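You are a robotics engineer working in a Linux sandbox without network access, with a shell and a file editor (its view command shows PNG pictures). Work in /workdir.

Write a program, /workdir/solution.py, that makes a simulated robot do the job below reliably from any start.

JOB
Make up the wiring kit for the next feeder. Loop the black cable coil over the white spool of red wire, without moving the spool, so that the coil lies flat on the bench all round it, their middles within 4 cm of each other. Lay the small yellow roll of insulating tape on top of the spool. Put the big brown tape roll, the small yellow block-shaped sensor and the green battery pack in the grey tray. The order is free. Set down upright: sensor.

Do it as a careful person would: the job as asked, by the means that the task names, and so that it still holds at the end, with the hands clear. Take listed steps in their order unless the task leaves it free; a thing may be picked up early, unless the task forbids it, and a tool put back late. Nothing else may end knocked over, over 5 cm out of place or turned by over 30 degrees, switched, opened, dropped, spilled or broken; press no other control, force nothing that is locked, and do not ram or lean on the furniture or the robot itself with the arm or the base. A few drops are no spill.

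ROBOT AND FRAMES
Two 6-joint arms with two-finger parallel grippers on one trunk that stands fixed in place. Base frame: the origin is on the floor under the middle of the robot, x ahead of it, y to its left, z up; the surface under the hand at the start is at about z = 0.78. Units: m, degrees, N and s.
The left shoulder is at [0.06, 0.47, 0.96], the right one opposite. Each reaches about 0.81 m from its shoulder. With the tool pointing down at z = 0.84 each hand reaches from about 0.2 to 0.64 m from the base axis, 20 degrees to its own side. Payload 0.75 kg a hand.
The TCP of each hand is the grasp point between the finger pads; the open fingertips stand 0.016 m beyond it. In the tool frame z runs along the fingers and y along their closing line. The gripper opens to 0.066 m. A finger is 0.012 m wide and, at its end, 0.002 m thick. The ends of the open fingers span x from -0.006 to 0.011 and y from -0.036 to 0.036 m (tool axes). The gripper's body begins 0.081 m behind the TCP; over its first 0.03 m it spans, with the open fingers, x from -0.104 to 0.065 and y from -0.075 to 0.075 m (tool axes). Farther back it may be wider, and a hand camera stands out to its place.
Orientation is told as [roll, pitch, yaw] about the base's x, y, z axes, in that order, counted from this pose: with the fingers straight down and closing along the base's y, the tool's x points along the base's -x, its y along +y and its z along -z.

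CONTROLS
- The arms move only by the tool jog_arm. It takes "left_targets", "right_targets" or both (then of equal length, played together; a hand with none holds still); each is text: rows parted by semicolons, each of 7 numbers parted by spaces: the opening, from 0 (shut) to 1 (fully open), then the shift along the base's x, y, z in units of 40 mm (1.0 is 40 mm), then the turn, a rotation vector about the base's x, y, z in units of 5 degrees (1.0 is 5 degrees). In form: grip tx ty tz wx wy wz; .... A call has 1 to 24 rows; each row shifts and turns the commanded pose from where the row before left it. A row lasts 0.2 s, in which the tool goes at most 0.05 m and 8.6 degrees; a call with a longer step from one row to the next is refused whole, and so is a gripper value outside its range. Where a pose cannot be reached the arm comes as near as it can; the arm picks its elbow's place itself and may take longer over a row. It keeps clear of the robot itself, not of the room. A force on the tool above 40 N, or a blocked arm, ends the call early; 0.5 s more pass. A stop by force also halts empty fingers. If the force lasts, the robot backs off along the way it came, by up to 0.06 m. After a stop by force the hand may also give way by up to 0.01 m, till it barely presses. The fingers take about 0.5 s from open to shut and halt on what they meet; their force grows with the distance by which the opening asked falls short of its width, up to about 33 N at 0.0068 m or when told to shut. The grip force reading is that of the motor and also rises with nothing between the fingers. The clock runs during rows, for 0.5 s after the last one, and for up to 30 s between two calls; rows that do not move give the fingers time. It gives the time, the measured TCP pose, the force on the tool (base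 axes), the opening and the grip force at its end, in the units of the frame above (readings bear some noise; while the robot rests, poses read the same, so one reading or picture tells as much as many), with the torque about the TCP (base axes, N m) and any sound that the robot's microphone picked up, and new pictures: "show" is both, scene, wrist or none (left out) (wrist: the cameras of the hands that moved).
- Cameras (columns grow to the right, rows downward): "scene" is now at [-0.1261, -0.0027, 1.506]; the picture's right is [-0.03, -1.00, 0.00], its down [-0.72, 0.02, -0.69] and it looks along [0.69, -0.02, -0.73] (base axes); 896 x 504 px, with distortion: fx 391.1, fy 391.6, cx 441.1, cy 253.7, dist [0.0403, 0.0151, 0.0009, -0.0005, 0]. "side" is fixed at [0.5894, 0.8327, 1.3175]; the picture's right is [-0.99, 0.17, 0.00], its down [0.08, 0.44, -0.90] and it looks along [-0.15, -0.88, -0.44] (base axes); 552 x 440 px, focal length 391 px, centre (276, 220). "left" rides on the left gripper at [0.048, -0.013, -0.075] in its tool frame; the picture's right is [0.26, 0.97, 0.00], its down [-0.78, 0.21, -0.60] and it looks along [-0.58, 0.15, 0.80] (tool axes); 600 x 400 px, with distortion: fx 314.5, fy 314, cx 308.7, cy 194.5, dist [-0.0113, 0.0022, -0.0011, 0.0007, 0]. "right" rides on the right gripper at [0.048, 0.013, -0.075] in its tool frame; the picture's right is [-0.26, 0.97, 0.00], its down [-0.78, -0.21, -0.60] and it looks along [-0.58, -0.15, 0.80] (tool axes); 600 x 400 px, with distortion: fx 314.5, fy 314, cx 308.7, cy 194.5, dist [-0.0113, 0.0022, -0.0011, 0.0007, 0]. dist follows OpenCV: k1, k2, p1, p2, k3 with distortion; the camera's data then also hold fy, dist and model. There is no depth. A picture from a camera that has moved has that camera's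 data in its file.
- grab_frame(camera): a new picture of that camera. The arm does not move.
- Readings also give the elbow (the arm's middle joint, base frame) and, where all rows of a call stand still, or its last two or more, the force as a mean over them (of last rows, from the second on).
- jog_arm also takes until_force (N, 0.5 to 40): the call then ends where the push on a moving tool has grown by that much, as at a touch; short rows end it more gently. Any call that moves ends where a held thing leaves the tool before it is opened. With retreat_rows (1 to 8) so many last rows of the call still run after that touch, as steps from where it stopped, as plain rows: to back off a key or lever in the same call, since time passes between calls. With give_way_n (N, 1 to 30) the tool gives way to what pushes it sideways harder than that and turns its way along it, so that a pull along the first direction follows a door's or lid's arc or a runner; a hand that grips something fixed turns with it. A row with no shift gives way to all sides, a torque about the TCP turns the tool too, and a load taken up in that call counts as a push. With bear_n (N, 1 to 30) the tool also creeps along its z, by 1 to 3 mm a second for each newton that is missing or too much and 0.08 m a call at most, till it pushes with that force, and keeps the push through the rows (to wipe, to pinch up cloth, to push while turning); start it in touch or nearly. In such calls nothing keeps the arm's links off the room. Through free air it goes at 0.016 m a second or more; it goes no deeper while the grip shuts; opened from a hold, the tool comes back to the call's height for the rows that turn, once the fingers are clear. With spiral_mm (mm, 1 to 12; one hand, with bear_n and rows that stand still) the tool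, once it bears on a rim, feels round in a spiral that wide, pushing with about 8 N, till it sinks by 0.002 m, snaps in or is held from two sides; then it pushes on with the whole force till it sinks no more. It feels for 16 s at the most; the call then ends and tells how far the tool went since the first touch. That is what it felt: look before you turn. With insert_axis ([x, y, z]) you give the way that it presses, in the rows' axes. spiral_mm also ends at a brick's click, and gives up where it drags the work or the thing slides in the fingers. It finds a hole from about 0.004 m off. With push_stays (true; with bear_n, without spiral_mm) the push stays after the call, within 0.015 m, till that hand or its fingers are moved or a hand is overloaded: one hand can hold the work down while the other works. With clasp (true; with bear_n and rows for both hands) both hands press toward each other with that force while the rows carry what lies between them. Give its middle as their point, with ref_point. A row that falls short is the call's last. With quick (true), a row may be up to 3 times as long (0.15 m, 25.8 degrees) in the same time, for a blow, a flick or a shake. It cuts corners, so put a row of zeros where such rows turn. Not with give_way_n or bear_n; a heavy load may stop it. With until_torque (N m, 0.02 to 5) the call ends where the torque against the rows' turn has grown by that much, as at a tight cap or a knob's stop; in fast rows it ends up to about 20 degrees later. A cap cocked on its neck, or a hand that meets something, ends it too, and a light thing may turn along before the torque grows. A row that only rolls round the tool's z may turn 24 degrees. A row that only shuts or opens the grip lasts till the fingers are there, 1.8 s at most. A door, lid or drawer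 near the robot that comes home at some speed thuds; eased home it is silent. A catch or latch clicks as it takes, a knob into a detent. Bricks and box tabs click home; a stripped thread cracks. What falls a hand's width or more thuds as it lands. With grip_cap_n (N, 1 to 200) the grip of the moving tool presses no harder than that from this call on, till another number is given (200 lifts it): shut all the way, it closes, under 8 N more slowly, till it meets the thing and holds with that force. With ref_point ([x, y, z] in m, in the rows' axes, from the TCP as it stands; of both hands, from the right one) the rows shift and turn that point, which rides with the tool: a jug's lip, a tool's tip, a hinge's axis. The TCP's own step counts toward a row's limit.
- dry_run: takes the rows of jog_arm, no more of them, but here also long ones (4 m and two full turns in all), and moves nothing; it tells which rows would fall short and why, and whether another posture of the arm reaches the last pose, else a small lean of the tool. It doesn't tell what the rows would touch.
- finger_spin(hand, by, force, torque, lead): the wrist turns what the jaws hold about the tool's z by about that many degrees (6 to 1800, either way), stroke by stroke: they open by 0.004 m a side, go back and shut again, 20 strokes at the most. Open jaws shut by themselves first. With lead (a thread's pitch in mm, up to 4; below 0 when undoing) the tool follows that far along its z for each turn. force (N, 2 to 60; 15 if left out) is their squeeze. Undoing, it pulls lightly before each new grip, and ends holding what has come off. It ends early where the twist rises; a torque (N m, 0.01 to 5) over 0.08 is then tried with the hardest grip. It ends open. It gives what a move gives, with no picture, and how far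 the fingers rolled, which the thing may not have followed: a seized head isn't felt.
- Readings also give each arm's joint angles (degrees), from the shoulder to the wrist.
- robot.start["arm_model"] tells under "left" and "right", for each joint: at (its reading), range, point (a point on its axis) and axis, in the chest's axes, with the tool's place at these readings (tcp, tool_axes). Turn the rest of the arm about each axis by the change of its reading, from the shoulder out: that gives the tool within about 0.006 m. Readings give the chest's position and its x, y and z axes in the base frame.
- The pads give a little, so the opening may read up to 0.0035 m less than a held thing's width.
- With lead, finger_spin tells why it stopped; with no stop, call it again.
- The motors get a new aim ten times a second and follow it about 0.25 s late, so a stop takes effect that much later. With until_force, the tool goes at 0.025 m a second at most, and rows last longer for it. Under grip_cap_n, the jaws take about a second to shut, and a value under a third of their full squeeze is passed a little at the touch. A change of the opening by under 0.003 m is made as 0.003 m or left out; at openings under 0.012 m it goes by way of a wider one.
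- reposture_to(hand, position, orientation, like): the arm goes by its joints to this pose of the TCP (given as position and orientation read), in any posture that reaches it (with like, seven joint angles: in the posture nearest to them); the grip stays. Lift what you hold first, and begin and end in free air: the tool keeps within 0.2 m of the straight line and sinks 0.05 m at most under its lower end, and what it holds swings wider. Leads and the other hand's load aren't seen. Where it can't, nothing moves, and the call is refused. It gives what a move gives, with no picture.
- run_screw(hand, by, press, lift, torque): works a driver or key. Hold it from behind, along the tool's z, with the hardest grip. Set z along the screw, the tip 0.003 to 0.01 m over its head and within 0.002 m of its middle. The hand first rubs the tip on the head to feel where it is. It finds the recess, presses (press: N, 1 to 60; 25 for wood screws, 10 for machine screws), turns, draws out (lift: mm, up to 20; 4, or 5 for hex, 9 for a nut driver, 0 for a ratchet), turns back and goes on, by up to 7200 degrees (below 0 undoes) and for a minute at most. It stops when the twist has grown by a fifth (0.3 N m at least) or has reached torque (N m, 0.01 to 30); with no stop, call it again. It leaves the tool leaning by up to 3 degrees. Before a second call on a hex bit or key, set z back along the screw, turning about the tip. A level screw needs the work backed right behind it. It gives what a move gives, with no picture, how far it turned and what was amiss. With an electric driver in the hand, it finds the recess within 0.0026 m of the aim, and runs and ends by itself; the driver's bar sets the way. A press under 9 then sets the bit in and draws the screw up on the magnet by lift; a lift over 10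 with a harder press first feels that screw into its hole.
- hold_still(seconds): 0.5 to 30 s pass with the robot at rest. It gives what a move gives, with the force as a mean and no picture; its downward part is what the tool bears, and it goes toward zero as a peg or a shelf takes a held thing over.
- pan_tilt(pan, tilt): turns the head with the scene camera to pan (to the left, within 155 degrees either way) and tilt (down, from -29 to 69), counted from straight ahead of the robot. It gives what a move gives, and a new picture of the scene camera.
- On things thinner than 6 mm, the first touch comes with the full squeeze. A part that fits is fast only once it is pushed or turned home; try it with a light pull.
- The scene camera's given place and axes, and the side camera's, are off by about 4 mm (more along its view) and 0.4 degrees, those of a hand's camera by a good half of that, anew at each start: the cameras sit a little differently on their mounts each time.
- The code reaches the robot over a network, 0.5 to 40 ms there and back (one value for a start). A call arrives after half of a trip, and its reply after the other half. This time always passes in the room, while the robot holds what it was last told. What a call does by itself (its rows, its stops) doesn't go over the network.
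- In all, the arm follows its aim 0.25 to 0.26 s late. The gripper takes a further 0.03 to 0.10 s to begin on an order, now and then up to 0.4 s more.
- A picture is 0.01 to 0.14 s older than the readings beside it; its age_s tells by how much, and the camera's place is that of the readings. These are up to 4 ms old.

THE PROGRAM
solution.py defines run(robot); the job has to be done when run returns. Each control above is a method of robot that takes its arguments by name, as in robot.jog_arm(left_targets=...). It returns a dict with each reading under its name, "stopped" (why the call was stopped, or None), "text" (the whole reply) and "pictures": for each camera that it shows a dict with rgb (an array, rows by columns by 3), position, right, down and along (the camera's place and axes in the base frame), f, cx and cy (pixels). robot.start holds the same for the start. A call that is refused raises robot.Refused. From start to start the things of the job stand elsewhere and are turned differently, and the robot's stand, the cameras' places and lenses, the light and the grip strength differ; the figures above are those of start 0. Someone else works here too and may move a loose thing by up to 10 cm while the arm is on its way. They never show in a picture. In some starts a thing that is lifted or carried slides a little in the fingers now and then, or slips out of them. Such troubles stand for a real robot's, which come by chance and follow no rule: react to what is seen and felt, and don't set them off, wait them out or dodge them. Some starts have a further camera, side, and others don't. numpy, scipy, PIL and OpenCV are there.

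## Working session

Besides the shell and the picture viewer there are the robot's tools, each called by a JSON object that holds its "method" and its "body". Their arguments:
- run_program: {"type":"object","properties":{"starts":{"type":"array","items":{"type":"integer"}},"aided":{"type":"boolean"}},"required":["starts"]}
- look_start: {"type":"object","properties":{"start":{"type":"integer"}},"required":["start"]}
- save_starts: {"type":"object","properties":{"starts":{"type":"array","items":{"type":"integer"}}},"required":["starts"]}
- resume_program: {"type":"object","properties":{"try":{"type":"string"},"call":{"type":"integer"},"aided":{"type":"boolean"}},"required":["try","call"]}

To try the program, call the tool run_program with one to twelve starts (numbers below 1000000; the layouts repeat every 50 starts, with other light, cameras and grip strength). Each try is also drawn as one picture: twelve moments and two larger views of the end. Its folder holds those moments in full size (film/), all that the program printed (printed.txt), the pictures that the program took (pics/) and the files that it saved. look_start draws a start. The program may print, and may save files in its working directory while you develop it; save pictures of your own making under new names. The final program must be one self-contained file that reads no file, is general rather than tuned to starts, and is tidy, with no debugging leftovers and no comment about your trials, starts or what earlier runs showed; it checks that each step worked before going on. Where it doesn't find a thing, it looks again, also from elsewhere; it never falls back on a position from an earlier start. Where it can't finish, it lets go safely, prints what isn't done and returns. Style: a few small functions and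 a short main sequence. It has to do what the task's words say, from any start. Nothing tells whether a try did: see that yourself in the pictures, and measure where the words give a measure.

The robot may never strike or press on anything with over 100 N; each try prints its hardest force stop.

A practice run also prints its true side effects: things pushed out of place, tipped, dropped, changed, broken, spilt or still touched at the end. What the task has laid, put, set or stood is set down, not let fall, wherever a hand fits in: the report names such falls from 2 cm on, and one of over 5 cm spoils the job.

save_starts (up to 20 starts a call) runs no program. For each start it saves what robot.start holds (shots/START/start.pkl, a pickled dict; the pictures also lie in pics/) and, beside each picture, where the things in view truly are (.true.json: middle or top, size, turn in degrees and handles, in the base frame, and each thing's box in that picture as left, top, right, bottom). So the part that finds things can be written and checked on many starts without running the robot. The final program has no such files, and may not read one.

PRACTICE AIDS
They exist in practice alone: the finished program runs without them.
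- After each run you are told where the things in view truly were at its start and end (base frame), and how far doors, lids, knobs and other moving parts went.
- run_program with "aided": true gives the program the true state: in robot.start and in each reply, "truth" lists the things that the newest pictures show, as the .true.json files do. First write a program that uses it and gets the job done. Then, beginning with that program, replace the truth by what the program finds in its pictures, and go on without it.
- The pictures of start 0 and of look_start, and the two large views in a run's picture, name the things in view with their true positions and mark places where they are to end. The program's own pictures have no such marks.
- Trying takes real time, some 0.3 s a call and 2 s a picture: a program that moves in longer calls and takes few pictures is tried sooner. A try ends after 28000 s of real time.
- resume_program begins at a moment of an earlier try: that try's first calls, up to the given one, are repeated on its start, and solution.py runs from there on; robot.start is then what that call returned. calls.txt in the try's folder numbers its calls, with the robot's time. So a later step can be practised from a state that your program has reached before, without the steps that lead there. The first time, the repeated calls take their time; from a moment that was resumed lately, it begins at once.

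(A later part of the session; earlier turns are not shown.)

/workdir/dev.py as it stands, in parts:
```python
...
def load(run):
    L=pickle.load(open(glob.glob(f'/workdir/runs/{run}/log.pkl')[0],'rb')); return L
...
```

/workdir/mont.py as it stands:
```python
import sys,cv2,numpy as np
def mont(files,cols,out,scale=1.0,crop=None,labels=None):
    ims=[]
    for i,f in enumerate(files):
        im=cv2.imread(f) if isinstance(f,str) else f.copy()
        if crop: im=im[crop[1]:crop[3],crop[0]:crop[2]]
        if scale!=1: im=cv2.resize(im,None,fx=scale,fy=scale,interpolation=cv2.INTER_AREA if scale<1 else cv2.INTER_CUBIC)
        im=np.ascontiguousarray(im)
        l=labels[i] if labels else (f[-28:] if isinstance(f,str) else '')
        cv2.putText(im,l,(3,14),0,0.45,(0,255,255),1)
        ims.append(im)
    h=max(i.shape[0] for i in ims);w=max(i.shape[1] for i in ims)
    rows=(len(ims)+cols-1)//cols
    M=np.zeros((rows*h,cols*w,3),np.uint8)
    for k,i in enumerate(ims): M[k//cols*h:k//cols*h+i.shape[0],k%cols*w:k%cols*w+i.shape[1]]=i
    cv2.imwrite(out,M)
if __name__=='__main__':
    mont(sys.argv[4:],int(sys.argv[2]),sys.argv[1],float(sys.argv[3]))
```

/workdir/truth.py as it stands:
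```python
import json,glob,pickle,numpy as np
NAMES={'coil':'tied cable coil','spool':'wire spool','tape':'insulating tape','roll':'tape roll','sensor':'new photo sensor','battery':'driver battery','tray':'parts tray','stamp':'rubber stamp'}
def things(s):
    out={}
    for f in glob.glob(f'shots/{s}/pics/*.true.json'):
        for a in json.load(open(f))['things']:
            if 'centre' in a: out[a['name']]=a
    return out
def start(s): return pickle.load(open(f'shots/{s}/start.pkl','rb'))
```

```bash
cd /workdir && cat src/h_arm.py src/i_job.py
```

```text
# ---------------------------------------------------------------- moving

FRICTION = np.array([0.1, 0.8, 0.35, 0.1, 0.15, 0.05])
LONGEST_REACH, TRAVEL_REACH = 0.577, 0.569
PARKED = {"left": rigid([0.3, 0.55, 1.06], turn("Z", 10) @ FINGERS_DOWN),
          "right": rigid([0.3, -0.55, 1.06], turn("Z", -10) @ FINGERS_DOWN)}


def within_reach(side, tool, reach=LONGEST_REACH):
    """The pose, drawn toward the shoulder if need be."""
    wrist = tool[:3, 3] - HAND * tool[:3, 2] - SHOULDERS[side]
    excess = np.hypot(*wrist[:2]) - np.sqrt(reach**2 - wrist[2]**2)
    return shifted(tool, -max(excess, 0) * unit(wrist * [1, 1, 0]))


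class Arm:
    """Moves one hand to true poses, making up for the joints' offsets, softness and friction."""

    def __init__(self, robot, world, side):
        self.robot, self.world, self.side = robot, world, side
        self.grip, self.parked = min(world.width(side) / FULL_OPENING, 1), False
        self.aim, self.slack = self.read_joints(), np.zeros(6)

    def read_joints(self):
        return joints_for(self.side, read_pose(self.world.reply, self.side))

    @property
    def tool(self):
        return self.world.tool(self.side)

    @property
    def load(self):
        return next((name for name, holder in self.world.holders.items() if holder == self.side), None)

    def has_lost_load(self):
        return self.load not in (None, "tray") and self.world.width(self.side) < 0.005

    def points(self):
        """Points of the hand and of what it holds, in the tool frame."""
        load = [apply(inverse(self.tool) @ self.world.pose(self.load), SHAPES[self.load].corners)] if self.load else []
        return np.vstack([*hand_points(self.world.width(self.side)), *load])

    def send(self, steps, **options):
        rows = [" ".join(f"{value:.4f}" for value in (self.grip, *step[:3] / 0.04, *np.degrees(step[3:]) / 5)) for step in steps]
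        for first in range(0, len(rows), 24):
            try:
                self.world.reply = self.robot.jog_arm(**{self.side + "_targets": ";".join(rows[first:first + 24])}, **options)
                trouble = self.world.reply["stopped"]
            except self.robot.Refused as refusal:
                trouble = f"refused: {refusal}"
            if trouble:
                self.aim, self.slack = self.read_joints(), np.zeros(6)
                raise Setback(f"the {self.side} arm stopped: {trouble}")

    def set_opening(self, opening):
        self.grip = min(opening / FULL_OPENING, 1)
        self.rest()

    def rest(self):
        self.send(np.zeros((3, 6)))

    def take_pictures(self):
        self.send(np.zeros((1, 6)), show="both")

    def follow(self, path, pace=0.028):
        """Runs through a list of true joint angles, easing in and out, at pace metres a row at most."""
        now = self.read_joints()
        path = np.vstack([now, np.clip(path - self.world.offsets(self.side), JOINTS_LOW - 8, JOINTS_HIGH + 5)])
        tools = tool_at(self.side, path)
        steps = np.array([step_between(*pair) for pair in zip(tools, tools[1:])])
        effort = np.r_[0, np.cumsum(np.max([np.linalg.norm(steps[:, :3], axis=1) / pace, np.linalg.norm(steps[:, 3:], axis=1) / 0.1,
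                                            np.abs(np.diff(path, axis=0)).max(1) / 7], 0))]
        speeds = np.ones(int(effort[-1] + 2.2))
        speeds[[0, -1]] = 0.4
        marks = np.cumsum(speeds) / speeds.sum() * effort[-1]
        aims, sag = [tool_at(self.side, self.aim)], self.aim - now - FRICTION * self.slack
        for joints in np.column_stack([np.interp(marks, effort, angles) for angles in path.T]):
            self.slack, now = np.clip(self.slack + (joints - now) / 0.25, -1, 1), joints
            self.aim = joints + sag + FRICTION * self.slack
            aims.append(tool_at(self.side, self.aim))
        self.parked = False
        self.send([step_between(*pair) for pair in zip(aims, aims[1:])] + [np.zeros(6)])

    def line(self, start, end):
        step = step_between(start, end)
        return np.array([joints_for(self.side, within_reach(self.side, stepped(start, step * k))) for k in np.linspace(0, 1, 9)[1:]])

    def miss(self, goal):
        """How far the hand is from a pose, with a degree counted as 2 mm."""
        step = step_between(self.tool, within_reach(self.side, goal))
        return max(np.linalg.norm(step[:3]), np.degrees(np.linalg.norm(step[3:])) * 0.002)

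    def move(self, goal, tolerance=0.002, pace=0.015, tries=5):
        """Goes straight to a pose, and corrects until it is there."""
        for _ in range(tries):
            if self.miss(goal) > tolerance:
                self.follow(self.line(self.tool, goal), pace)

    @property
    def travel_height(self):
        """The lowest that any part may pass over the bench; the coil may yet sag."""
        return BENCH + (0.135 if self.load == "coil" else 0.11)

    def raised(self, tool):
        rise = max(self.travel_height - apply(tool, self.points())[:, 2].min(), 0)
        return within_reach(self.side, shifted(tool, UP * rise), TRAVEL_REACH)

    def travel(self, goal, tolerance=0.004):
        """Goes up, over everything on the bench and down to a pose."""
        if self.miss(goal) > 0.03:
            self.move(self.raised(self.tool), 0.012, tries=3)
            start, end, points = self.tool, self.raised(goal), self.points()
            path = np.linspace(joints_for(self.side, start), joints_for(self.side, end), 25)
            for _ in range(3):
                tools = tool_at(self.side, path)
                rise = np.maximum(np.linspace(start[2, 3], end[2, 3], len(path)) - tools[:, 2, 3],
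                                  self.travel_height - apply(tools, points)[..., 2].min(1))
                path[:, :3] = [joints_for(self.side, within_reach(self.side, shifted(tool, UP * up)))[:3] for tool, up in zip(tools, rise)]
            self.follow(path[1:])
        self.move(goal, tolerance)

    def park(self):
        if not self.parked:
            self.travel(PARKED[self.side], 0.05)
            self.parked = True


# ---------------------------------------------------------------- handling

def look(arm, watched=None):
    arm.take_pictures()
    if arm.has_lost_load():
        raise Setback(f"the {arm.load} slipped out of the fingers")
    if arm.load:
        arm.world.loosen(arm.load, grip_doubt(arm.world.poses[arm.load], 0.4))
    return take_in(arm.world, arm.side, watched)


def confirm(arm, names, allowed, watched=None):
    """Looks, and makes sure that these things are where they were."""
    news = look(arm, watched)
    for name in names:
        if news[name] not in allowed:
            if news[name] != "moved":
                arm.world.forget(name)
            raise Setback(f"the {name} is not where it was ({news[name]})")


def clear_of_things(arm, tool):
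    """The pose, raised until the hand is well clear of everything."""
    obstacles, points = obstacles_for(arm.world.layout(), arm.load), arm.points()
    while clearance(obstacles, apply(tool, points)) < 0.018:
        tool = shifted(tool, UP * 0.005)
    return tool


def finger_depth(name, pose, tool):
    """How far the fingertips reach below the top of a thing."""
    return apply(pose, SHAPES[name].corners)[:, 2].max() - apply(tool, hand_points(FULL_OPENING)[0])[:, 2].min()


def above(name, pose, tool, margin):
    return shifted(tool, UP * (finger_depth(name, pose, tool) + margin))


def get_bearings(arm, name):
    """Before an awkward job on a thing: learns the joints' offsets anew from the small thing that is easiest to get at."""
    layout = arm.world.layout()
    tools = np.concatenate([layout[mark] @ grasps_of(mark)[0] for mark in MAY_TOPPLE if mark in layout])
    costs = taking_cost([], arm.side, tools, np.zeros(len(tools))) + 10 * apart(tools, layout[name])
    if np.isfinite(costs.min()):
        arm.set_opening(FULL_OPENING)
        arm.travel(clear_of_things(arm, viewpoint(tools[costs.argmin()], 0.11)), 0.01)
        arm.world.loosen(arm.side, OFFSET_DOUBT / 2)
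        confirm(arm, [name], ("there", "hidden", "gone"))


def pick_up(arm, name, plan):
    world = arm.world

    def grasp():
        return world.pose(name) @ plan.grasp

    arm.set_opening(plan.width + ROOM_TO_TAKE)
    arm.travel(clear_of_things(arm, viewpoint(grasp(), 0.11)), 0.01)
    confirm(arm, [name], ("there",), watched=name)
    arm.move(above(name, world.pose(name), grasp(), 0.012), 0.004)
    confirm(arm, [name], ("there", "hidden"))
    arm.move(above(name, world.pose(name), grasp(), 0.008), pace=0.01)
    world.disturbed.add(name)
    arm.move(grasp(), pace=0.008, tries=2)
    confirm(arm, [name], ("there", "hidden", "gone"))
    arm.move(grasp(), tries=3)
    off = step_between(np.eye(4), inverse(grasp()) @ arm.tool)
    if np.linalg.norm(off[:3]) > 0.007:
        raise Setback(f"the fingers did not get round the {name}")
    arm.set_opening(0)
    if not -0.007 < world.width(arm.side) - plan.width < 0.006:
        world.forget(name)
        raise Setback(f"the fingers did not close on the {name}")
    world.fallen = world.fallen | {name} if is_toppled(world.layout(), name) else world.fallen - {name}
    held = inverse(plan.grasp @ stepped(np.eye(4), off * [1, 0, 1, 0, 1, 0]))
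    world.assume(name, held, grip_doubt(held, 1), arm.side)
    world.loosen(arm.side, np.diag([0.05, 0.15, 0.15, 0.3, 0.3, 0.3])**2)


def lift(arm):
    """Raises the load, and sees how it has settled in the fingers."""
    high = arm.raised(arm.tool)
    arm.move(shifted(arm.tool, UP * min(high[2, 3] - arm.tool[2, 3], 0.03)), 0.01, 0.008, 2)
    arm.move(high, 0.012, tries=2)
    arm.world.loosen(arm.load, grip_doubt(arm.world.poses[arm.load], 1))
    look(arm)


def lift_firmly(arm):
    """Lifts the load; if it has slid toward the fingertips, it is set back to be taken again."""
    name, world = arm.load, arm.world
    origin, tool = world.pose(name), arm.tool
    lift(arm)
    if finger_depth(name, origin, origin @ inverse(world.pose(name)) @ arm.tool) < 0.68 * finger_depth(name, origin, tool):
        lower(arm, origin)
        let_go(arm)
        raise Setback(f"the {name} slid in the fingers")


def low_side(coil):
    """The lowest point of a coil's middle line, in its own frame."""
    return unit(coil[..., 2:3, :3] * [-1, -1, 0]) * COIL_MIDDLE + UP * 0.025


def plan_setting_down(arm, to_bench):
    """The goal for the load, which may land at a tilt and settle flat between the pads; the coil lands on its low side."""
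    name, layout = arm.load, arm.world.layout()
    held = inverse(arm.tool) @ layout[name]

    def arrival(grasps):
        low = low_side(grasps @ held)
        return shifted(grasps, (low - apply(grasps @ held, low))[..., 0, :] * (name == "coil"))

    def plan_to(layout, name, goals, angles=np.arange(-8, 9, 4)):
        rises = np.union1d(angles, np.arange(20, 170 - tilt_of(held), 10)) if name == "coil" else 0
        settled, sizes = slips(held, rises, angles, 0)
        grasps, widths = inverse(settled), np.full(len(sizes), arm.world.width(arm.side))
        costs = np.where(sizes < 2 * angles.max(), (sizes * 2 / angles.max())**2, sizes / 15)
        return best_placing(layout, name, arm.side, grasps, widths, costs, goals, arrival(grasps))

    plan = NO_PLAN if to_bench else best_route(layout, name, plan_to)
    if plan.goal is None:
        plan = plan_to(layout, name, bench_goals(layout, name, resting(name, layout[name])), np.arange(-40, 41, 10))
    if plan.goal is None:
        raise Setback(f"there is no way to set the {name} down")
    return plan.goal @ arrival(plan.grasp) @ held


def carry(arm, to_bench=False):
    """Brings the load over its goal, and returns that goal."""
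    name = arm.load
    for attempt in range(5):
        goal = plan_setting_down(arm, to_bench)
        hover = shifted(goal @ inverse(arm.world.pose(name)) @ arm.tool, UP * RISES.get(name, 0.065))
        if attempt and arm.miss(hover) < 0.02 * attempt:
            arm.move(hover)
            return goal
        arm.travel(hover)
        look(arm)
    raise Setback(f"the {name} did not get over its place")


def lower(arm, goal):
    """Lowers the load to its goal, which goes with the spool or tray that it belongs to, and on until it rests."""
    name, world = arm.load, arm.world
    bases = {base: world.pose(base) for base in world.poses if base == BASES[name] and apart(goal, world.pose(base)) < 0.12}

    def tool(height):
        place = next((world.pose(base) @ inverse(before) @ goal for base, before in bases.items()), goal)
        return shifted(place @ inverse(world.pose(name)) @ arm.tool, UP * height)

    for height in (RISES.get(name, 0.065) * 0.7, 0.012):
        arm.move(tool(height), pace=0.01, tries=2)
        confirm(arm, [*bases, name], ("there", "hidden"))
        arm.move(tool(height), pace=0.01, tries=2)
        if apart(arm.tool, tool(0)) > 0.011:
            raise Setback(f"the {name} is not over its place")
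    arm.move(tool(0.004), pace=0.005, tries=2)
    if name == "coil":
        lay_flat(arm)
    press_home(arm)


def lay_flat(arm):
    """Lets the coil down about its low side, so that it turns back between the pads."""
    pose, tool = arm.world.pose("coil"), arm.tool
    low, pad = apply(pose, low_side(pose))[0], apply(tool, PAD[None])[0]
    back = Rotation.align_vectors([UP], [pose[:3, 2]])[0].as_rotvec()
    turns = Rotation.from_rotvec(np.linspace(0, 1, 7)[1:, None] * back).as_matrix()
    tools = shifted(tool, turns @ (pad - low) + low - pad)
    arm.follow(joints_for(arm.side, tools), 0.008)
    held = inverse(tools[-1]) @ rigid(low - turns[-1] @ low, turns[-1]) @ pose
    arm.world.assume("coil", held, grip_doubt(held, 1), arm.side)


def press_home(arm):
    """Sinks in small steps until the load, or a fingertip, rests."""
    level, stalls = support_level(arm.world, arm.load, arm.world.pose(arm.load)), 0

    def gap():
        return apply(arm.tool, arm.points())[:, 2].min() - level

    while stalls < np.clip(gap() / 0.003, 1, 3) and gap() > -0.008:
        before = arm.tool
        arm.follow(arm.line(before, shifted(before, -UP * 0.004)), 0.003)
        stalls = stalls + 1 if before[2, 3] - arm.tool[2, 3] < 0.0015 else 0
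    if gap() > 0.014:
        raise Setback(f"the {arm.load} is caught on something")


def let_go(arm):
    name, world = arm.load, arm.world
    pose, tool = world.pose(name), arm.tool
    world.assume(name, set_on(name, pose, support_level(world, name, pose)), doubt(0.004, 0.0005, 0.3, 0.1 if name in ROUND else 4))
    arm.set_opening(world.width(arm.side) + ROOM_TO_LEAVE + 0.001)
    arm.move(above(name, pose, tool, 0.02), 0.008, 0.01, 4)
    arm.move(clear_of_things(arm, viewpoint(tool, 0.1)), 0.015, tries=2)
    arm.set_opening(FULL_OPENING)
    confirm(arm, [name], ("there", "moved"))


def move_thing(arm, name, plan):
    pick_up(arm, name, plan)
    lift_firmly(arm)
    lower(arm, carry(arm))
    let_go(arm)


def nudge(arm, name, plan):
    """Pushes a thing along with the shut fingertips."""
    world, way = arm.world, plan.goal[:3, 3] - arm.world.pose(name)[:3, 3]
    arm.set_opening(0)
    arm.travel(clear_of_things(arm, viewpoint(world.pose(name) @ plan.grasp, 0.08)), 0.01)
    confirm(arm, [name], ("there", "hidden"))
    start = world.pose(name) @ plan.grasp
    arm.move(above(name, world.pose(name), start, 0.012), 0.004)
    arm.move(start, pace=0.008, tries=3)
    arm.move(shifted(start, way), 0.004, 0.008, 3)
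    world.assume(name, shifted(world.pose(name), way - unit(way) * RUN_UP), doubt(0.008, 0.0005, 0.3, 0.1))
    arm.move(clear_of_things(arm, viewpoint(arm.tool, 0.1)), 0.015, tries=2)
    confirm(arm, [name], ("there", "moved"))


def recover(arm):
    """After a setback: notes a lost load, and frees and raises an empty hand."""
    arm.rest()
    if arm.has_lost_load():
        arm.world.fallen.add(arm.load)
        arm.world.forget(arm.load)
    if arm.load == "tray":
        let_go(arm)
    if not arm.load and not arm.parked:
        if arm.grip == 0:
            arm.set_opening(arm.world.width(arm.side) + ROOM_TO_LEAVE)
        arm.move(arm.raised(arm.tool), 0.012, 0.01, 3)


def give_up(arm):
    """Sets the load on the bench or, failing that, on whatever lies under it."""
    try:
        lift(arm)
        lower(arm, carry(arm, to_bench=True))
    except Setback:
        with contextlib.suppress(Setback):
            press_home(arm)
    let_go(arm)


# ---------------------------------------------------------------- the job

MOST_STEPS, MOST_TRIES = 50, 9
LOOKOUTS = [(side, rigid([x, sign * y, 1.03], turn("Y", tilt) @ FINGERS_DOWN)) for side, sign in zip(SIDES, (1, -1))
            for x, y, tilt in ((0.35, 0.45, 10), (0.3, 0.25, 20), (0.35, 0.15, 10), (0.2, 0.05, 0))]
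WORDS = {"tape": "the insulating tape is not on the spool", "coil": "the coil is not round the spool",
         "roll": "the tape roll is not in the tray", "sensor": "the sensor is not upright in the tray",
         "battery": "the battery pack is not in the tray"}


class Job:
    def __init__(self, robot):
        self.robot, self.world = robot, World(robot.start)
        self.arms = {side: Arm(robot, self.world, side) for side in SIDES}
        self.tries, self.surveyed = collections.Counter(), False
        for camera in ("scene", *SIDES):
            self.world.calibrate_colours(camera)
        for side in SIDES:
            self.world.calibrate_hand_camera(side)

    def missing(self):
        return [name for name in SEARCH_ORDER if name not in self.world.poses and name != "stamp"]

    def not_done(self):
        return [name for name in BASES if self.world.holders.get(name) or not is_in_place(self.world.layout(), name)]

    def survey(self, doubted=()):
        """Looks over the bench with the head, then with the hands for what is doubted or was not made out."""
        world, qualities = self.world, {}
        for arm in self.arms.values():
            arm.park()
        world.reply = self.robot.pan_tilt(pan=0, tilt=50)
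        view = world.view("scene")
        for name in SEARCH_ORDER:
            if name in world.poses and not world.holders[name] and (name in doubted or track(world, view, name) == "gone"):
                world.forget(name)
            if name not in world.poses:
                qualities[name] = find(world, view, name)
        unsure = [name for name in qualities if name != "stamp" and (name in doubted or qualities[name] < 0.4 + 0.04 * self.tries[name])]
        for side, lookout in LOOKOUTS:
            unsure = [name for name in unsure if qualities[name] < SURE_MATCH]
            if unsure and not self.arms[side].load:
                arm = self.use(side)
                arm.travel(lookout, 0.02)
                arm.set_opening(FULL_OPENING)
                arm.take_pictures()
                view = world.view(side)
                for name in unsure:
                    qualities[name] = max(qualities[name], find(world, view, name, max(qualities[name], FAIR_MATCH)))
        self.surveyed = True

    def use(self, side):
        """One arm, with the other out of its way."""
        self.arms["left" if side == "right" else "right"].park()
        return self.arms[side]

    def choose(self):
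        """The next action, the thing that it is for and its plan.

        The tray and what is in it make room if need be. A thing that fell is set down anew even if it fell into its place.
        """
        layout, to_do = self.world.layout(), [name for name in BASES if name in self.not_done() or name in self.world.fallen]
        options = []
        if {"tray", "spool"} <= set(layout) and set(KIT) <= set(to_do) and tray_trouble(layout, layout["tray"]) > 1.5:
            options.append((self.shift_tray, "tray", lambda: plan_move(layout, "tray", tray_shift_goals(layout))))
        if "roll" not in to_do and set(BOXES) <= set(to_do):
            options.append((nudge, "roll", lambda: plan_nudge(layout)))
        options += [(move_thing, name, lambda name=name: best_route(layout, name, plan_move)) for name in to_do]
        options += [(move_thing, name, lambda name=name: plan_box(layout, name, goals_for(layout, name), plan_move, np.inf))
                    for name in BOXES if to_do == [OTHER_BOX[name]]]
        for action, name, make_plan in options:
            plan = make_plan() if self.tries[name] < MOST_TRIES else NO_PLAN
            if plan.goal is not None:
                return action, name, plan
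        return None, None, NO_PLAN

    def shift_tray(self, arm, name, plan):
        """Drags the empty tray, and only once, so that it stays near its place."""
        shift = inverse(self.world.pose(name)) @ plan.goal
        get_bearings(arm, name)
        pick_up(arm, name, plan)
        self.tries[name], tray = MOST_TRIES, self.world.pose(name)
        arm.move(shifted(tray @ shift @ inverse(tray) @ arm.tool, UP * 0.003), 0.003, 0.008, 3)
        let_go(arm)

    def resume(self, arm):
        """Goes on with a load that is still in the hand."""
        self.use(arm.side)
        self.tries[arm.load] += 0.5
        if self.tries[arm.load] > MOST_TRIES + 1:
            return give_up(arm)
        lift(arm)
        lower(arm, carry(arm, to_bench=self.tries[arm.load] % 3 == 0))
        let_go(arm)

    def step(self):
        """Does the next thing there is to do; false when a fresh look shows nothing more."""
        if self.missing() and not self.surveyed:
            self.survey()
        holding = [arm for arm in self.arms.values() if arm.load]
        action, name, plan = (None, None, NO_PLAN) if holding else self.choose()
        surveyed, self.surveyed = self.surveyed, False
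        if holding:
            self.resume(holding[0])
        elif action:
            arm = self.use(plan.side)
            self.tries[name] += 1
            if name != "tray" and self.tries[name] in (4, 7):
                get_bearings(arm, name)
            action(arm, name, plan)
        elif surveyed:
            return False
        else:
            self.survey(self.not_done())
        return True

    def recover(self):
        for arm in self.arms.values():
            with contextlib.suppress(Setback):
                recover(arm)

    def finish(self):
        """Empties the hands, takes them clear and says what is not done."""
        for arm in self.arms.values():
            with contextlib.suppress(Setback):
                if arm.load:
                    give_up(arm)
            with contextlib.suppress(Setback):
                arm.park()
        print("Not done: " + "; ".join(WORDS[name] for name in self.not_done()) if self.not_done() else "The kit is made up.")


def run(robot):
    job = Job(robot)
    for _ in range(MOST_STEPS):
        try:
            if not job.step():
                break
        except (Setback, robot.Refused, ValueError, LookupError) as setback:
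            print("Setback:", setback)
            job.recover()
    job.finish()
```

```bash
cd /workdir; cat runs/035_start114/printed.txt | head -20; python3 sm.py 035 | grep start114 | fold -w 250; cat vw.py; cat o9.py
```

```text
== 035_start114 | tape r1.5 t-0 w0.0127 down[e(-2,8,0 tilt 0/1) low0.2 t0.3] | coil r2.5 t-8 w0.0499 L12:coil@s*:moved0.38/0.5e(-54,47,116 tilt 73/19) !! 51 (right): the held thing left the tool [] L13:coil@s:found0.30/1.0 L13:coil@l:found0.08/0.8 L1
3:coil@l:found0.23/0.3 L13:coil@l:found0.13/0.9 L13:coil@l:found0.27/1.0 L13:coil@r:found0.15/0.4 L13:coil@r:found0.32/0.7 L13:coil@r:found0.50/0.5e(-1,4,-31 tilt 0/17) L13:coil@r:found0.25/0.6e(-1,4,-31 tilt 0/17) | coil r2.7 t-0 L15:coil@r:gone0.24
/0.7e(-1,5,-31 tilt 0/17) L16:coil@r:gone0.07/0.7e(-2,2,-31 tilt 0/17) w0.0464 L17:coil@s*:moved0.46/0.8e(6,6,-14 tilt 18/18) sag18 down[e(5,6,-10 tilt 2/4) low14.2 t0.0] | roll l2.4 t35 w0.0151 down[e(-6,2,-1 tilt 1/5) low0.6 t0.2] | sensor l1.6 t22
 w0.0189 down[e(-3,4,2,0d tilt 1/2) low0.9 t0.7] | battery l2.4 t15 w0.0444 down[e(0,6,0,-0d tilt 0/1) low-1.4 t0.6] | None none | None none <The kit is made up.> <cpu 155 calls 225 looks 47>
from dev import *
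import sys
# usage: run:L:cam:name ...   yellow = expected, red = after, green = truth
ims=[]; cache={}
for a in sys.argv[1:]:
    run,i,cam,name=a.split(':')[:4]; i=int(i); L=cache.get(run) or cache.setdefault(run,load(run)); w0,w1=world_at(L,i,0),world_at(L,i,1)
    if cam=='s': cam='scene'
    else: cam='left' if cam=='l' else 'right'
    w0.reply=w1.reply; v=w0.view(cam); items=[]
    if name in w0.poses: items.append((SHAPES[name],w0.pose(name),(0,255,255)))
    if name in w1.poses: items.append((SHAPES[name],w1.pose(name),(0,0,255)))
    if cam=='scene' and items: im=np.zeros((280,420,3),'uint8'); im[:,70:350]=draw(v,items,280,w0.others(name),gamma=.7)
    else: im=cv2.resize(draw(v,items or [(SHAPES['tray'],w1.pose('tray'),(0,0,0))],420,w0.others(name),crop=False,gamma=.7),(420,280))
    cv2.putText(im,a,(3,12),0,.42,(255,255,255),1); ims.append(im)
ims+=[ims[0]*0]*(-len(ims)%3)
cv2.imwrite('v/a.png',np.vstack([np.hstack(ims[k:k+3]) for k in range(0,len(ims),3)]))
from dev import *
import sys
for run in sys.argv[1:]:
    L=load(run); p0=None; last=None; out=[]
    for i in range(len(L)):
        a=[t for t in L[i][1]['reply'].get('truth',[]) if t['name']=='parts tray' and 'centre' in t]
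        w=world_at([(dict(L[i][1],reply={}),)],0,0)
        if 'tray' not in w.poses or w.holders['tray']: continue
        p=w.pose('tray')[:2,3]; p0=p if p0 is None else p0
        d=((p-p0)*1000).round().astype(int).tolist()
        if last is None or np.abs(np.subtract(d,last)).max()>2: out.append(f'L{i}:{d}'); last=d
    print(run,*out)
```

View /workdir/runs/035_start114/film.png

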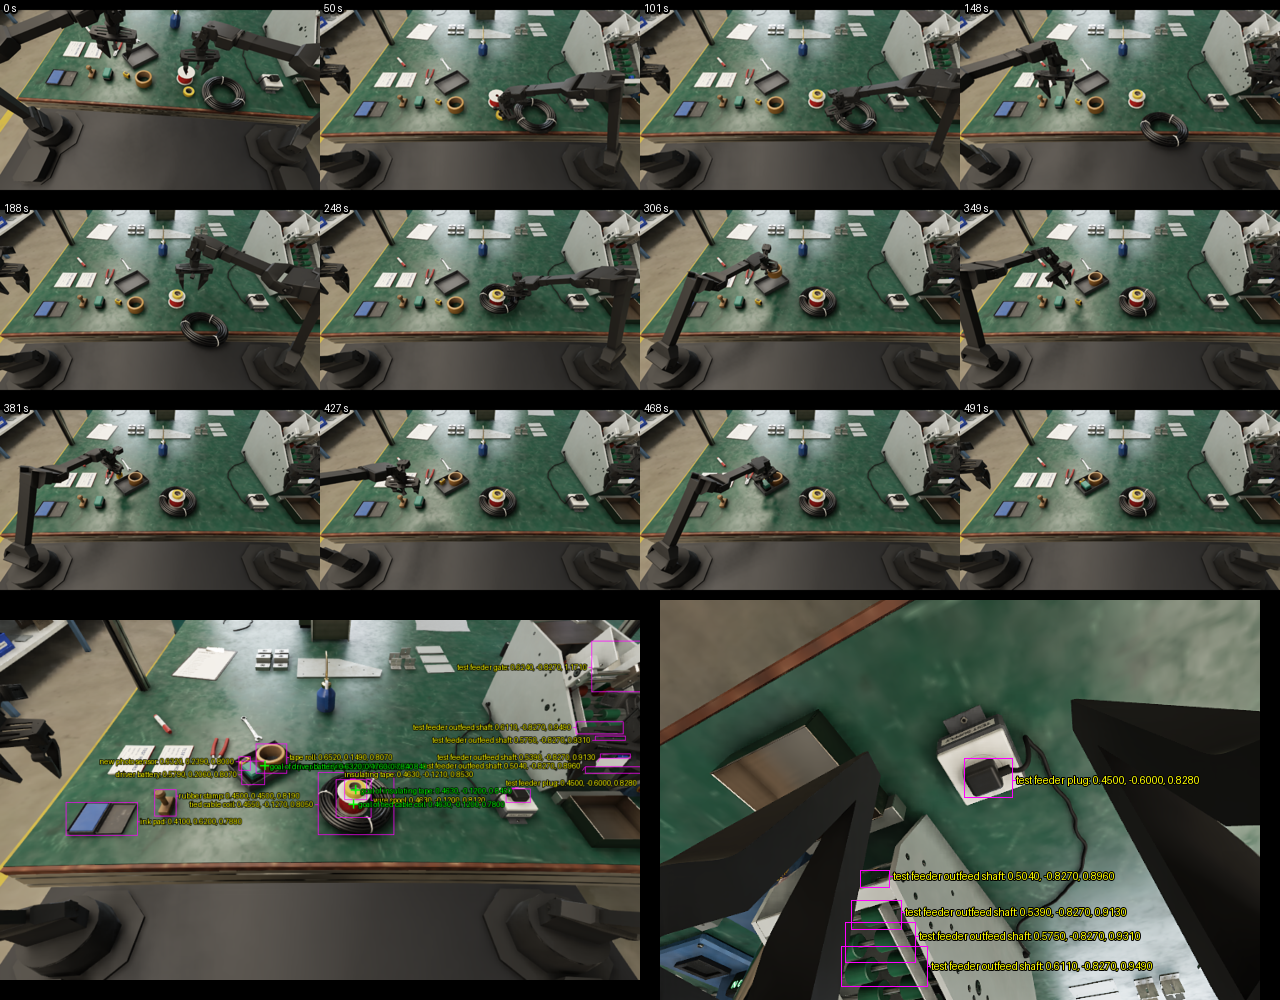

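```bash
cd /workdir && export OMP_NUM_THREADS=1; python3 vw.py 035_start114:11:r:coil 035_start114:12:s:coil 035_start114:12:r:coil 035_start114:14:s:coil 035_start114:14:r:coil 035_start114:15:r:coil 035_start114:16:r:coil 035_start114:16:s:coil 035_start114:17:s:coil; sed -n 44,75p runs/035_start114/calls.txt | cut -c1-200; python3 - <<'E'
from dev import *
L=load('035_start114')
for i in range(9,20):
    r=L[i][1]['reply']
    print(i, round(r['time'],1), [ (np.round(t['centre'],3).tolist(), {k:v for k,v in t.items() if k not in('centre','name','box','size')}) for t in r.get('truth',[]) if 'coil' in t['name']], r['right_position'], r['right_gripper_width'])
E
```

```text
44 102.6 s jog_arm
45 103.3 s jog_arm
46 106.4 s jog_arm
47 108.1 s jog_arm
48 110.6 s jog_arm
49 111.4 s jog_arm
50 118.8 s jog_arm
51 123.6 s jog_arm
52 124.8 s jog_arm
53 125.9 s jog_arm
54 127.2 s jog_arm
55 132.4 s jog_arm
56 133.4 s pan_tilt
57 138.3 s jog_arm
58 139.4 s jog_arm
59 140.2 s jog_arm
60 146.6 s jog_arm
61 147.7 s jog_arm
62 148.4 s jog_arm
63 154.6 s jog_arm
64 155.7 s jog_arm
65 156.4 s jog_arm
66 164.5 s jog_arm
67 165.6 s jog_arm
68 166.3 s jog_arm
69 174.1 s jog_arm
70 176.1 s jog_arm
71 177.6 s jog_arm
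72 178.3 s jog_arm
73 181.6 s jog_arm
74 182.7 s jog_arm
75 183.4 s jog_arm
9 91.0 [([0.352, -0.325, 0.805], {'yaw': -3.0, 'tilt': 0, 'foot_top_z': [0.78, 0.83]})] [0.3167, -0.226, 0.9168] 0.066
10 95.4 [([0.352, -0.325, 0.805], {'yaw': -3.0, 'tilt': 0, 'foot_top_z': [0.78, 0.83]})] [0.3314, -0.2368, 0.8625] 0.066
11 103.3 [([0.352, -0.325, 0.805], {'yaw': -3.0, 'tilt': 0, 'foot_top_z': [0.78, 0.83]})] [0.3325, -0.2386, 0.8034] 0.066
12 111.4 [([0.344, -0.325, 0.885], {'yaw': -9.0, 'tilt': 19, 'foot_top_z': [0.813, 0.958]})] [0.3336, -0.2381, 0.9387] 0.0473
13 192.8 [([0.251, -0.237, 0.835], {'yaw': 78.0, 'tilt': 17, 'foot_top_z': [0.769, 0.901]})] [0.2056, -0.0573, 1.028] 0.066
14 199.3 [([0.251, -0.237, 0.835], {'yaw': 78.0, 'tilt': 17, 'foot_top_z': [0.769, 0.901]})] [0.2453, -0.3443, 0.9161] 0.066
15 203.6 [([0.251, -0.237, 0.835], {'yaw': 78.0, 'tilt': 17, 'foot_top_z': [0.769, 0.901]})] [0.2514, -0.3321, 0.8569] 0.066
16 212.2 [([0.252, -0.234, 0.835], {'yaw': 80.0, 'tilt': 17, 'foot_top_z': [0.77, 0.9]})] [0.254, -0.3281, 0.8034] 0.066
17 220.0 [([0.251, -0.238, 0.97], {'yaw': 81.0, 'tilt': 18, 'foot_top_z': [0.905, 1.035]})] [0.2547, -0.3292, 0.938] 0.0464
18 227.9 [([0.454, -0.128, 0.931], {'yaw': 80.0, 'tilt': 5, 'foot_top_z': [0.894, 0.968]})] [0.4667, -0.2215, 0.9095] 0.0464
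19 239.2 [([0.453, -0.129, 0.899], {'yaw': 80.0, 'tilt': 5, 'foot_top_z': [0.864, 0.933]})] [0.4657, -0.2228, 0.876] 0.0464
```

View /workdir/v/a.png

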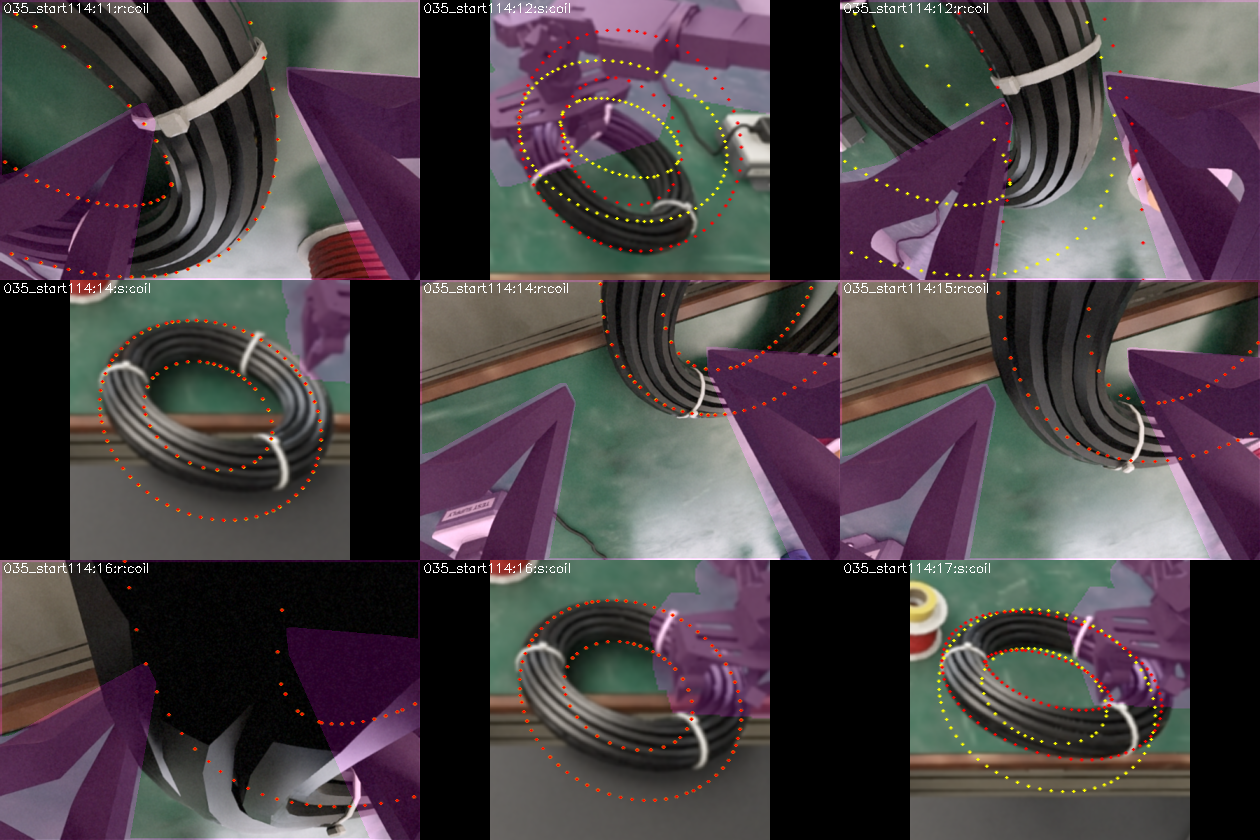

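```bash
cd /workdir && grep -l coilset *.py; cat dev.py; for f in $(grep -l coilset *.py); do echo "## $f"; cat $f; done | head -120; ls -la coilset.pkl; df -h /workdir | tail -1; ls runs | wc -l
```

```text
c1.py
c2.py
import glob,pickle,json,time,cv2,numpy as np
exec(''.join(open(f).read() for f in sorted(glob.glob('/workdir/src/[a-y]_*.py'))))
from truth import *
from mont import mont
def tpose(a): return standing(a['centre'][0],a['centre'][1],a['foot_top_z'][0],a['yaw'])
def draw(view,items,size=300,others=(),crop=True,gamma=.8):
    """items: list of (shape,pose,colour)"""
    px=np.vstack([view.project(apply(p,s.corners)) for s,p,_ in items]).clip([0,0],view.clear.shape[::-1])
    c=(px.min(0)+px.max(0))/2; h=np.ptp(px,axis=0).max()*.6+4
    k=size/2/h; W=(size,size)
    if not crop: k=size/view.clear.shape[1]; W=(size,int(view.clear.shape[0]*k)); o=np.zeros(2)
    else: o=size/2-k*c
    M=np.array([[k,0,o[0]],[0,k,o[1]]])
    im=view.image[:,:,::-1].clip(0,1)**gamma; im=im.copy(); im[view.clear==0]+=np.float32([.15,0,.15])
    im=(cv2.warpAffine(im,M,W,flags=cv2.INTER_CUBIC).clip(0,1)*255).astype('uint8')
    for s,p,col in items:
        ol=Outline(view,s,p,others)
        for q in ol.pixels: cv2.circle(im,tuple(((q*k+o)*8).clip(-1e5,1e5).astype(int)),8,col,-1,cv2.LINE_AA,3)
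    return im
def load(run):
    L=pickle.load(open(glob.glob(f'/workdir/runs/{run}/log.pkl')[0],'rb')); return L
def world_at(L,i,k=1):
    import copy
    d=copy.deepcopy(L[i][k]); w=World.__new__(World); w.__dict__=d; d.setdefault('casts',{}); d.setdefault('fallen',set()); d.setdefault('disturbed',set(SHAPES))
    for p in d['reply'].get('pictures',{}).values():
        if p['rgb'].ndim<3: p['rgb']=cv2.imdecode(p['rgb'],1)
    return w
def pic(w,cam,g=.6): return ((w.reply['pictures'][cam]['rgb'][:,:,::-1]/255)**g*255).astype('uint8')
## c1.py
from dev import *
import os
out=[]
for d in sorted(glob.glob('runs/01[2-9]_*')):
    if not os.path.exists(d+'/log.pkl'): continue
    try: L=pickle.load(open(d+'/log.pkl','rb'))
    except Exception as e: print(d,e); continue
    for i,pair in enumerate(L):
        if isinstance(pair,tuple) and pair[0] and pair[0]['holders'].get('coil') and len(pair[0]['reply'].get('pictures',{}))==2:
            out.append((d[5:],i,pair))
print(len(out), collections.Counter(a[:3] for a,_,_ in out)); pickle.dump(out,open('coilset.pkl','wb'))
print([t for t in out[-1][2][0]['reply']['truth'] if 'coil' in t['name']])
## c2.py
import dev,sys,os
from dev import *
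from multiprocessing import Pool
exec(os.environ.get('X',''),dev.__dict__)
S=pickle.load(open('coilset.pkl','rb'))
def err(w,n='coil'):
    a=[t for t in w.reply.get('truth',[]) if t['name']==NAMES[n] and 'centre' in t]
    if not a: return None
    a=a[0]; p=w.pose(n); return np.r_[(apply(p,np.array([[0,0,BULKS[n][4]/2]]))[0]-a['centre'])*1000,tilt_of(p)-a['tilt'],a['tilt']].round().astype(int)
def one(k):
    run,i,pair=S[k]; w=world_at([pair],0,0); side=w.holders['coil']; t=time.time()
    if w.width(side)<.01: return None
    w.loosen('coil',grip_doubt(w.poses['coil'],.4)); e0=err(w)
    if e0 is None: return None
    r=dev.take_in(w,side,None)['coil'] if os.environ.get('ALL') else dev.coil_only(w,side) if hasattr(dev,'coil_only') else dev.track_held(w,w.view('scene'),'coil')
    return k,run,i,r,e0,err(w),time.time()-t
if __name__=='__main__':
    ks=[k for k in range(len(S)) if not (S[k][0]=='019_start25' and 48<S[k][1]<80)]
    with Pool(2) as P: R=[r for r in P.map(one,ks) if r]
    E=np.array([r[5] for r in R]); print(len(R),'rms',np.sqrt((E[:,:4]**2).mean(0)).round(1),'t',np.mean([r[-1] for r in R]).round(2),collections.Counter(r[3] for r in R))
    for r in R:
        if np.abs(r[5][:3]).max()>7 or abs(r[5][3])>5: print(*r[:6])
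-rw-r--r-- 1 agent agent 248687498 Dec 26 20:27 coilset.pkl
/dev/vda        252G   20G   62G  24% /
167
```

```bash
cd /workdir && cat src/z_dev.py; cat ed.py
```

```text
# ================= development logger
import sys, pickle, time, traceback, copy
NAMES={'coil':'tied cable coil','spool':'wire spool','tape':'insulating tape','roll':'tape roll','sensor':'new photo sensor','battery':'driver battery','tray':'parts tray','stamp':'rubber stamp'}
LOG=[]; CALLS=[0]; _out=[None]
def say(*a): print(*a,file=_out[0],flush=True)
def _truth(world,name):
    a=[t for t in world.reply.get('truth',[]) if t['name']==NAMES[name] and 'centre' in t]
    return a[0] if a else None
def _err(world,name):
    a=_truth(world,name)
    if not a or name not in world.poses: return ''
    p=world.pose(name); c=apply(p,np.array([[0,0,BULKS[name][4]/2]]))[0]; e=np.round((c-a['centre'])*1000).astype(int)
    return f"e({e[0]},{e[1]},{e[2]}"+('' if name in ROUND else f",{wrapped(yaw_of(p)-a['yaw'],180):.0f}d")+(f" tilt {tilt_of(p):.0f}/{a['tilt']}" if a['tilt'] or tilt_of(p)>1.5 else '')+')'
_line=[]
def _wrap(fn,after=None,before=None):
    def g(*a,**k):
        if before: before(*a,**k)
        r=fn(*a,**k)
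        if after: after(r,*a,**k)
        return r
    return g
_q=[0,0]
def _note(r,*a): _q[:]=r.match,r.shown
likeliest=_wrap(likeliest,lambda r,*a:_note(r[0])); best_anywhere=_wrap(best_anywhere,lambda r,*a,**k:_note(r)); World.learn=_wrap(World.learn,_note)
def _tr(r,world,view,name,*a):
    if r!='hidden': _line.append(f"{name[:4]}@{view.name[0]}{'*' if world.holders.get(name) else ''}:{'' if r=='there' else r if isinstance(r,str) else 'found'}{_q[0]:.2f}/{_q[1]:.1f}"+(_err(world,name) if view.name!='scene' or r!='there' or world.holders.get(name) else ''))
track_held_coil=_wrap(track_held_coil,lambda r,w,v,h:_tr(r,w,v,'coil')); track=_wrap(track,_tr); check_way_up=_wrap(check_way_up,lambda r,w,v,n:(_line.append('WAYUP'),_tr(r,w,v,n))); track_held=_wrap(track_held,_tr); find=_wrap(find,_tr)
def _snap(world):
    return {k:(v if k=='reply' else copy.deepcopy(v)) for k,v in world.__dict__.items()}
def _flush(tag,world):
    say(f"  L{len(LOG)} c{CALLS[0]} t{world.reply['time']:.0f} {tag}",' '.join(_line)); _line.clear(); LOG.append((_pre[0],_snap(world)))
_pre=[None]
Arm.take_pictures=_wrap(Arm.take_pictures,lambda r,arm:_pre.__setitem__(0,_snap(arm.world)))
look=_wrap(look,lambda r,arm,*a:_flush(arm.side[0],arm.world))
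Job.survey=_wrap(Job.survey,lambda r,j,*a:_flush('survey',j.world),lambda j,*a:_pre.__setitem__(0,_snap(j.world)))
def _cr(r,arm,*a,**k): say(f'    goal c{CALLS[0]} {arm.load} held',(inverse(arm.tool)@arm.world.pose(arm.load))[:3,3].round(3),'sag',round(180-tilt_of(r@inverse(arm.world.pose(arm.load))@arm.tool)),'q',joints_for(arm.side,arm.tool).round(),'z',r[2,3].round(3))
carry=_wrap(carry,_cr)
def _pl(r,job):
    act,name,p=r; name=name if act!=nudge else 'NUDGE'
    if np.isfinite(p.cost):
        t=p.goal@p.grasp; say(f'PLAN {name} {p.side} cost {p.cost:.1f} tilt {(180-tilt_of(t))*-np.sign(t[2,0]):.0f} w {p.width:.3f} q',joints_for(p.side,t).round(),'goal',p.goal[:3,3].round(3))
    else: say('PLAN',name,'none')
Job.choose=_wrap(Job.choose,_pl)
def _mv(r,arm,goal,tolerance=.002,*a,**k):
    if arm.miss(goal)>tolerance*1.5 or VERBOSE:
        s=step_between(within_reach(arm.side,goal),arm.tool); say(f'    move c{CALLS[0]} tol {tolerance} miss',(s[:3]*1000).round(1),np.degrees(s[3:]).round(1),'F',arm.world.reply[arm.side+'_contact_force'])
VERBOSE=False
Arm.move=_wrap(Arm.move,_mv)
Arm.set_opening=_wrap(Arm.set_opening,lambda r,arm,o:say(f'    shut c{CALLS[0]} width',arm.world.width(arm.side),arm.world.reply[arm.side+'_grasp_force']) if o==0 else None)
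let_go=_wrap(let_go,None,lambda arm:say(f'    let go c{CALLS[0]} {arm.load} lowest {1000*(apply(arm.world.pose(arm.load),SHAPES[arm.load].corners)[:,2].min()-support_level(arm.world,arm.load,arm.world.pose(arm.load))):.1f} tilt {tilt_of(arm.world.pose(arm.load)):.1f} F',arm.world.reply[arm.side+'_contact_force'],arm.world.width(arm.side)))
_step=Job.step
def _st(self):
    try: return _step(self)
    except Setback: raise
    except Exception: say('CRASH',traceback.format_exc()); raise
Job.step=_st
TRACE=[]; ARMS={}
Arm.__init__=_wrap(Arm.__init__,lambda r,arm,*a:ARMS.__setitem__(arm.side,arm))
class _Robot:
    def __init__(self,robot): self.r=robot; self.start=robot.start; self.Refused=robot.Refused
    def __getattr__(self,k):
        def f(**a):
            CALLS[0]+=1; r=getattr(self.r,k)(**a)
            for s in SIDES:
                if s+'_targets' in a and s in ARMS: TRACE.append((CALLS[0],s,joints_for(s,read_pose(r,s)),ARMS[s].aim.copy(),r[s+'_contact_force'],ARMS[s].load,r[s+'_gripper_width'],bool(r.get('stopped'))))
            if r.get('stopped') or any(w in r.get('text','') for w in ('short','thud','sound')): say('    !!',CALLS[0],r.get('stopped'),[l for l in r['text'].split('\n') if any(w in l for w in ('short','thud','sound'))])
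            return r
        return f
_run=run
def run(robot):
    _out[0]=sys.stdout=open('out.txt','w'); t=time.process_time()
    try: _run(_Robot(robot))
    except Exception: say(traceback.format_exc())
    say('cpu',round(time.process_time()-t),'calls',CALLS[0],'looks',len(LOG))
    for pair in LOG:
        for d in pair:
            for p in d['reply'].get('pictures',{}).values():
                if isinstance(p['rgb'],np.ndarray) and p['rgb'].ndim==3: p['rgb']=cv2.imencode('.png',p['rgb'])[1]
    pickle.dump(TRACE,open('trace.pkl','wb')); pickle.dump(LOG,open('log.pkl','wb'))
def sub(f,a,b,n=1):
    f='/workdir/src/'+[x for x in __import__('os').listdir('/workdir/src') if x.startswith(f+'_')][0]
    s=open(f).read(); assert s.count(a)>=1,(f,a); assert n==0 or s.count(a)==n,(f,a,s.count(a)); open(f,'w').write(s.replace(a,b))
def between(f,a,b,new):
    f='/workdir/src/'+[x for x in __import__('os').listdir('/workdir/src') if x.startswith(f+'_')][0]
    s=open(f).read(); i=s.index(a); j=s.index(b,i+1) if b else len(s); open(f,'w').write(s[:i]+new+s[j:])
```

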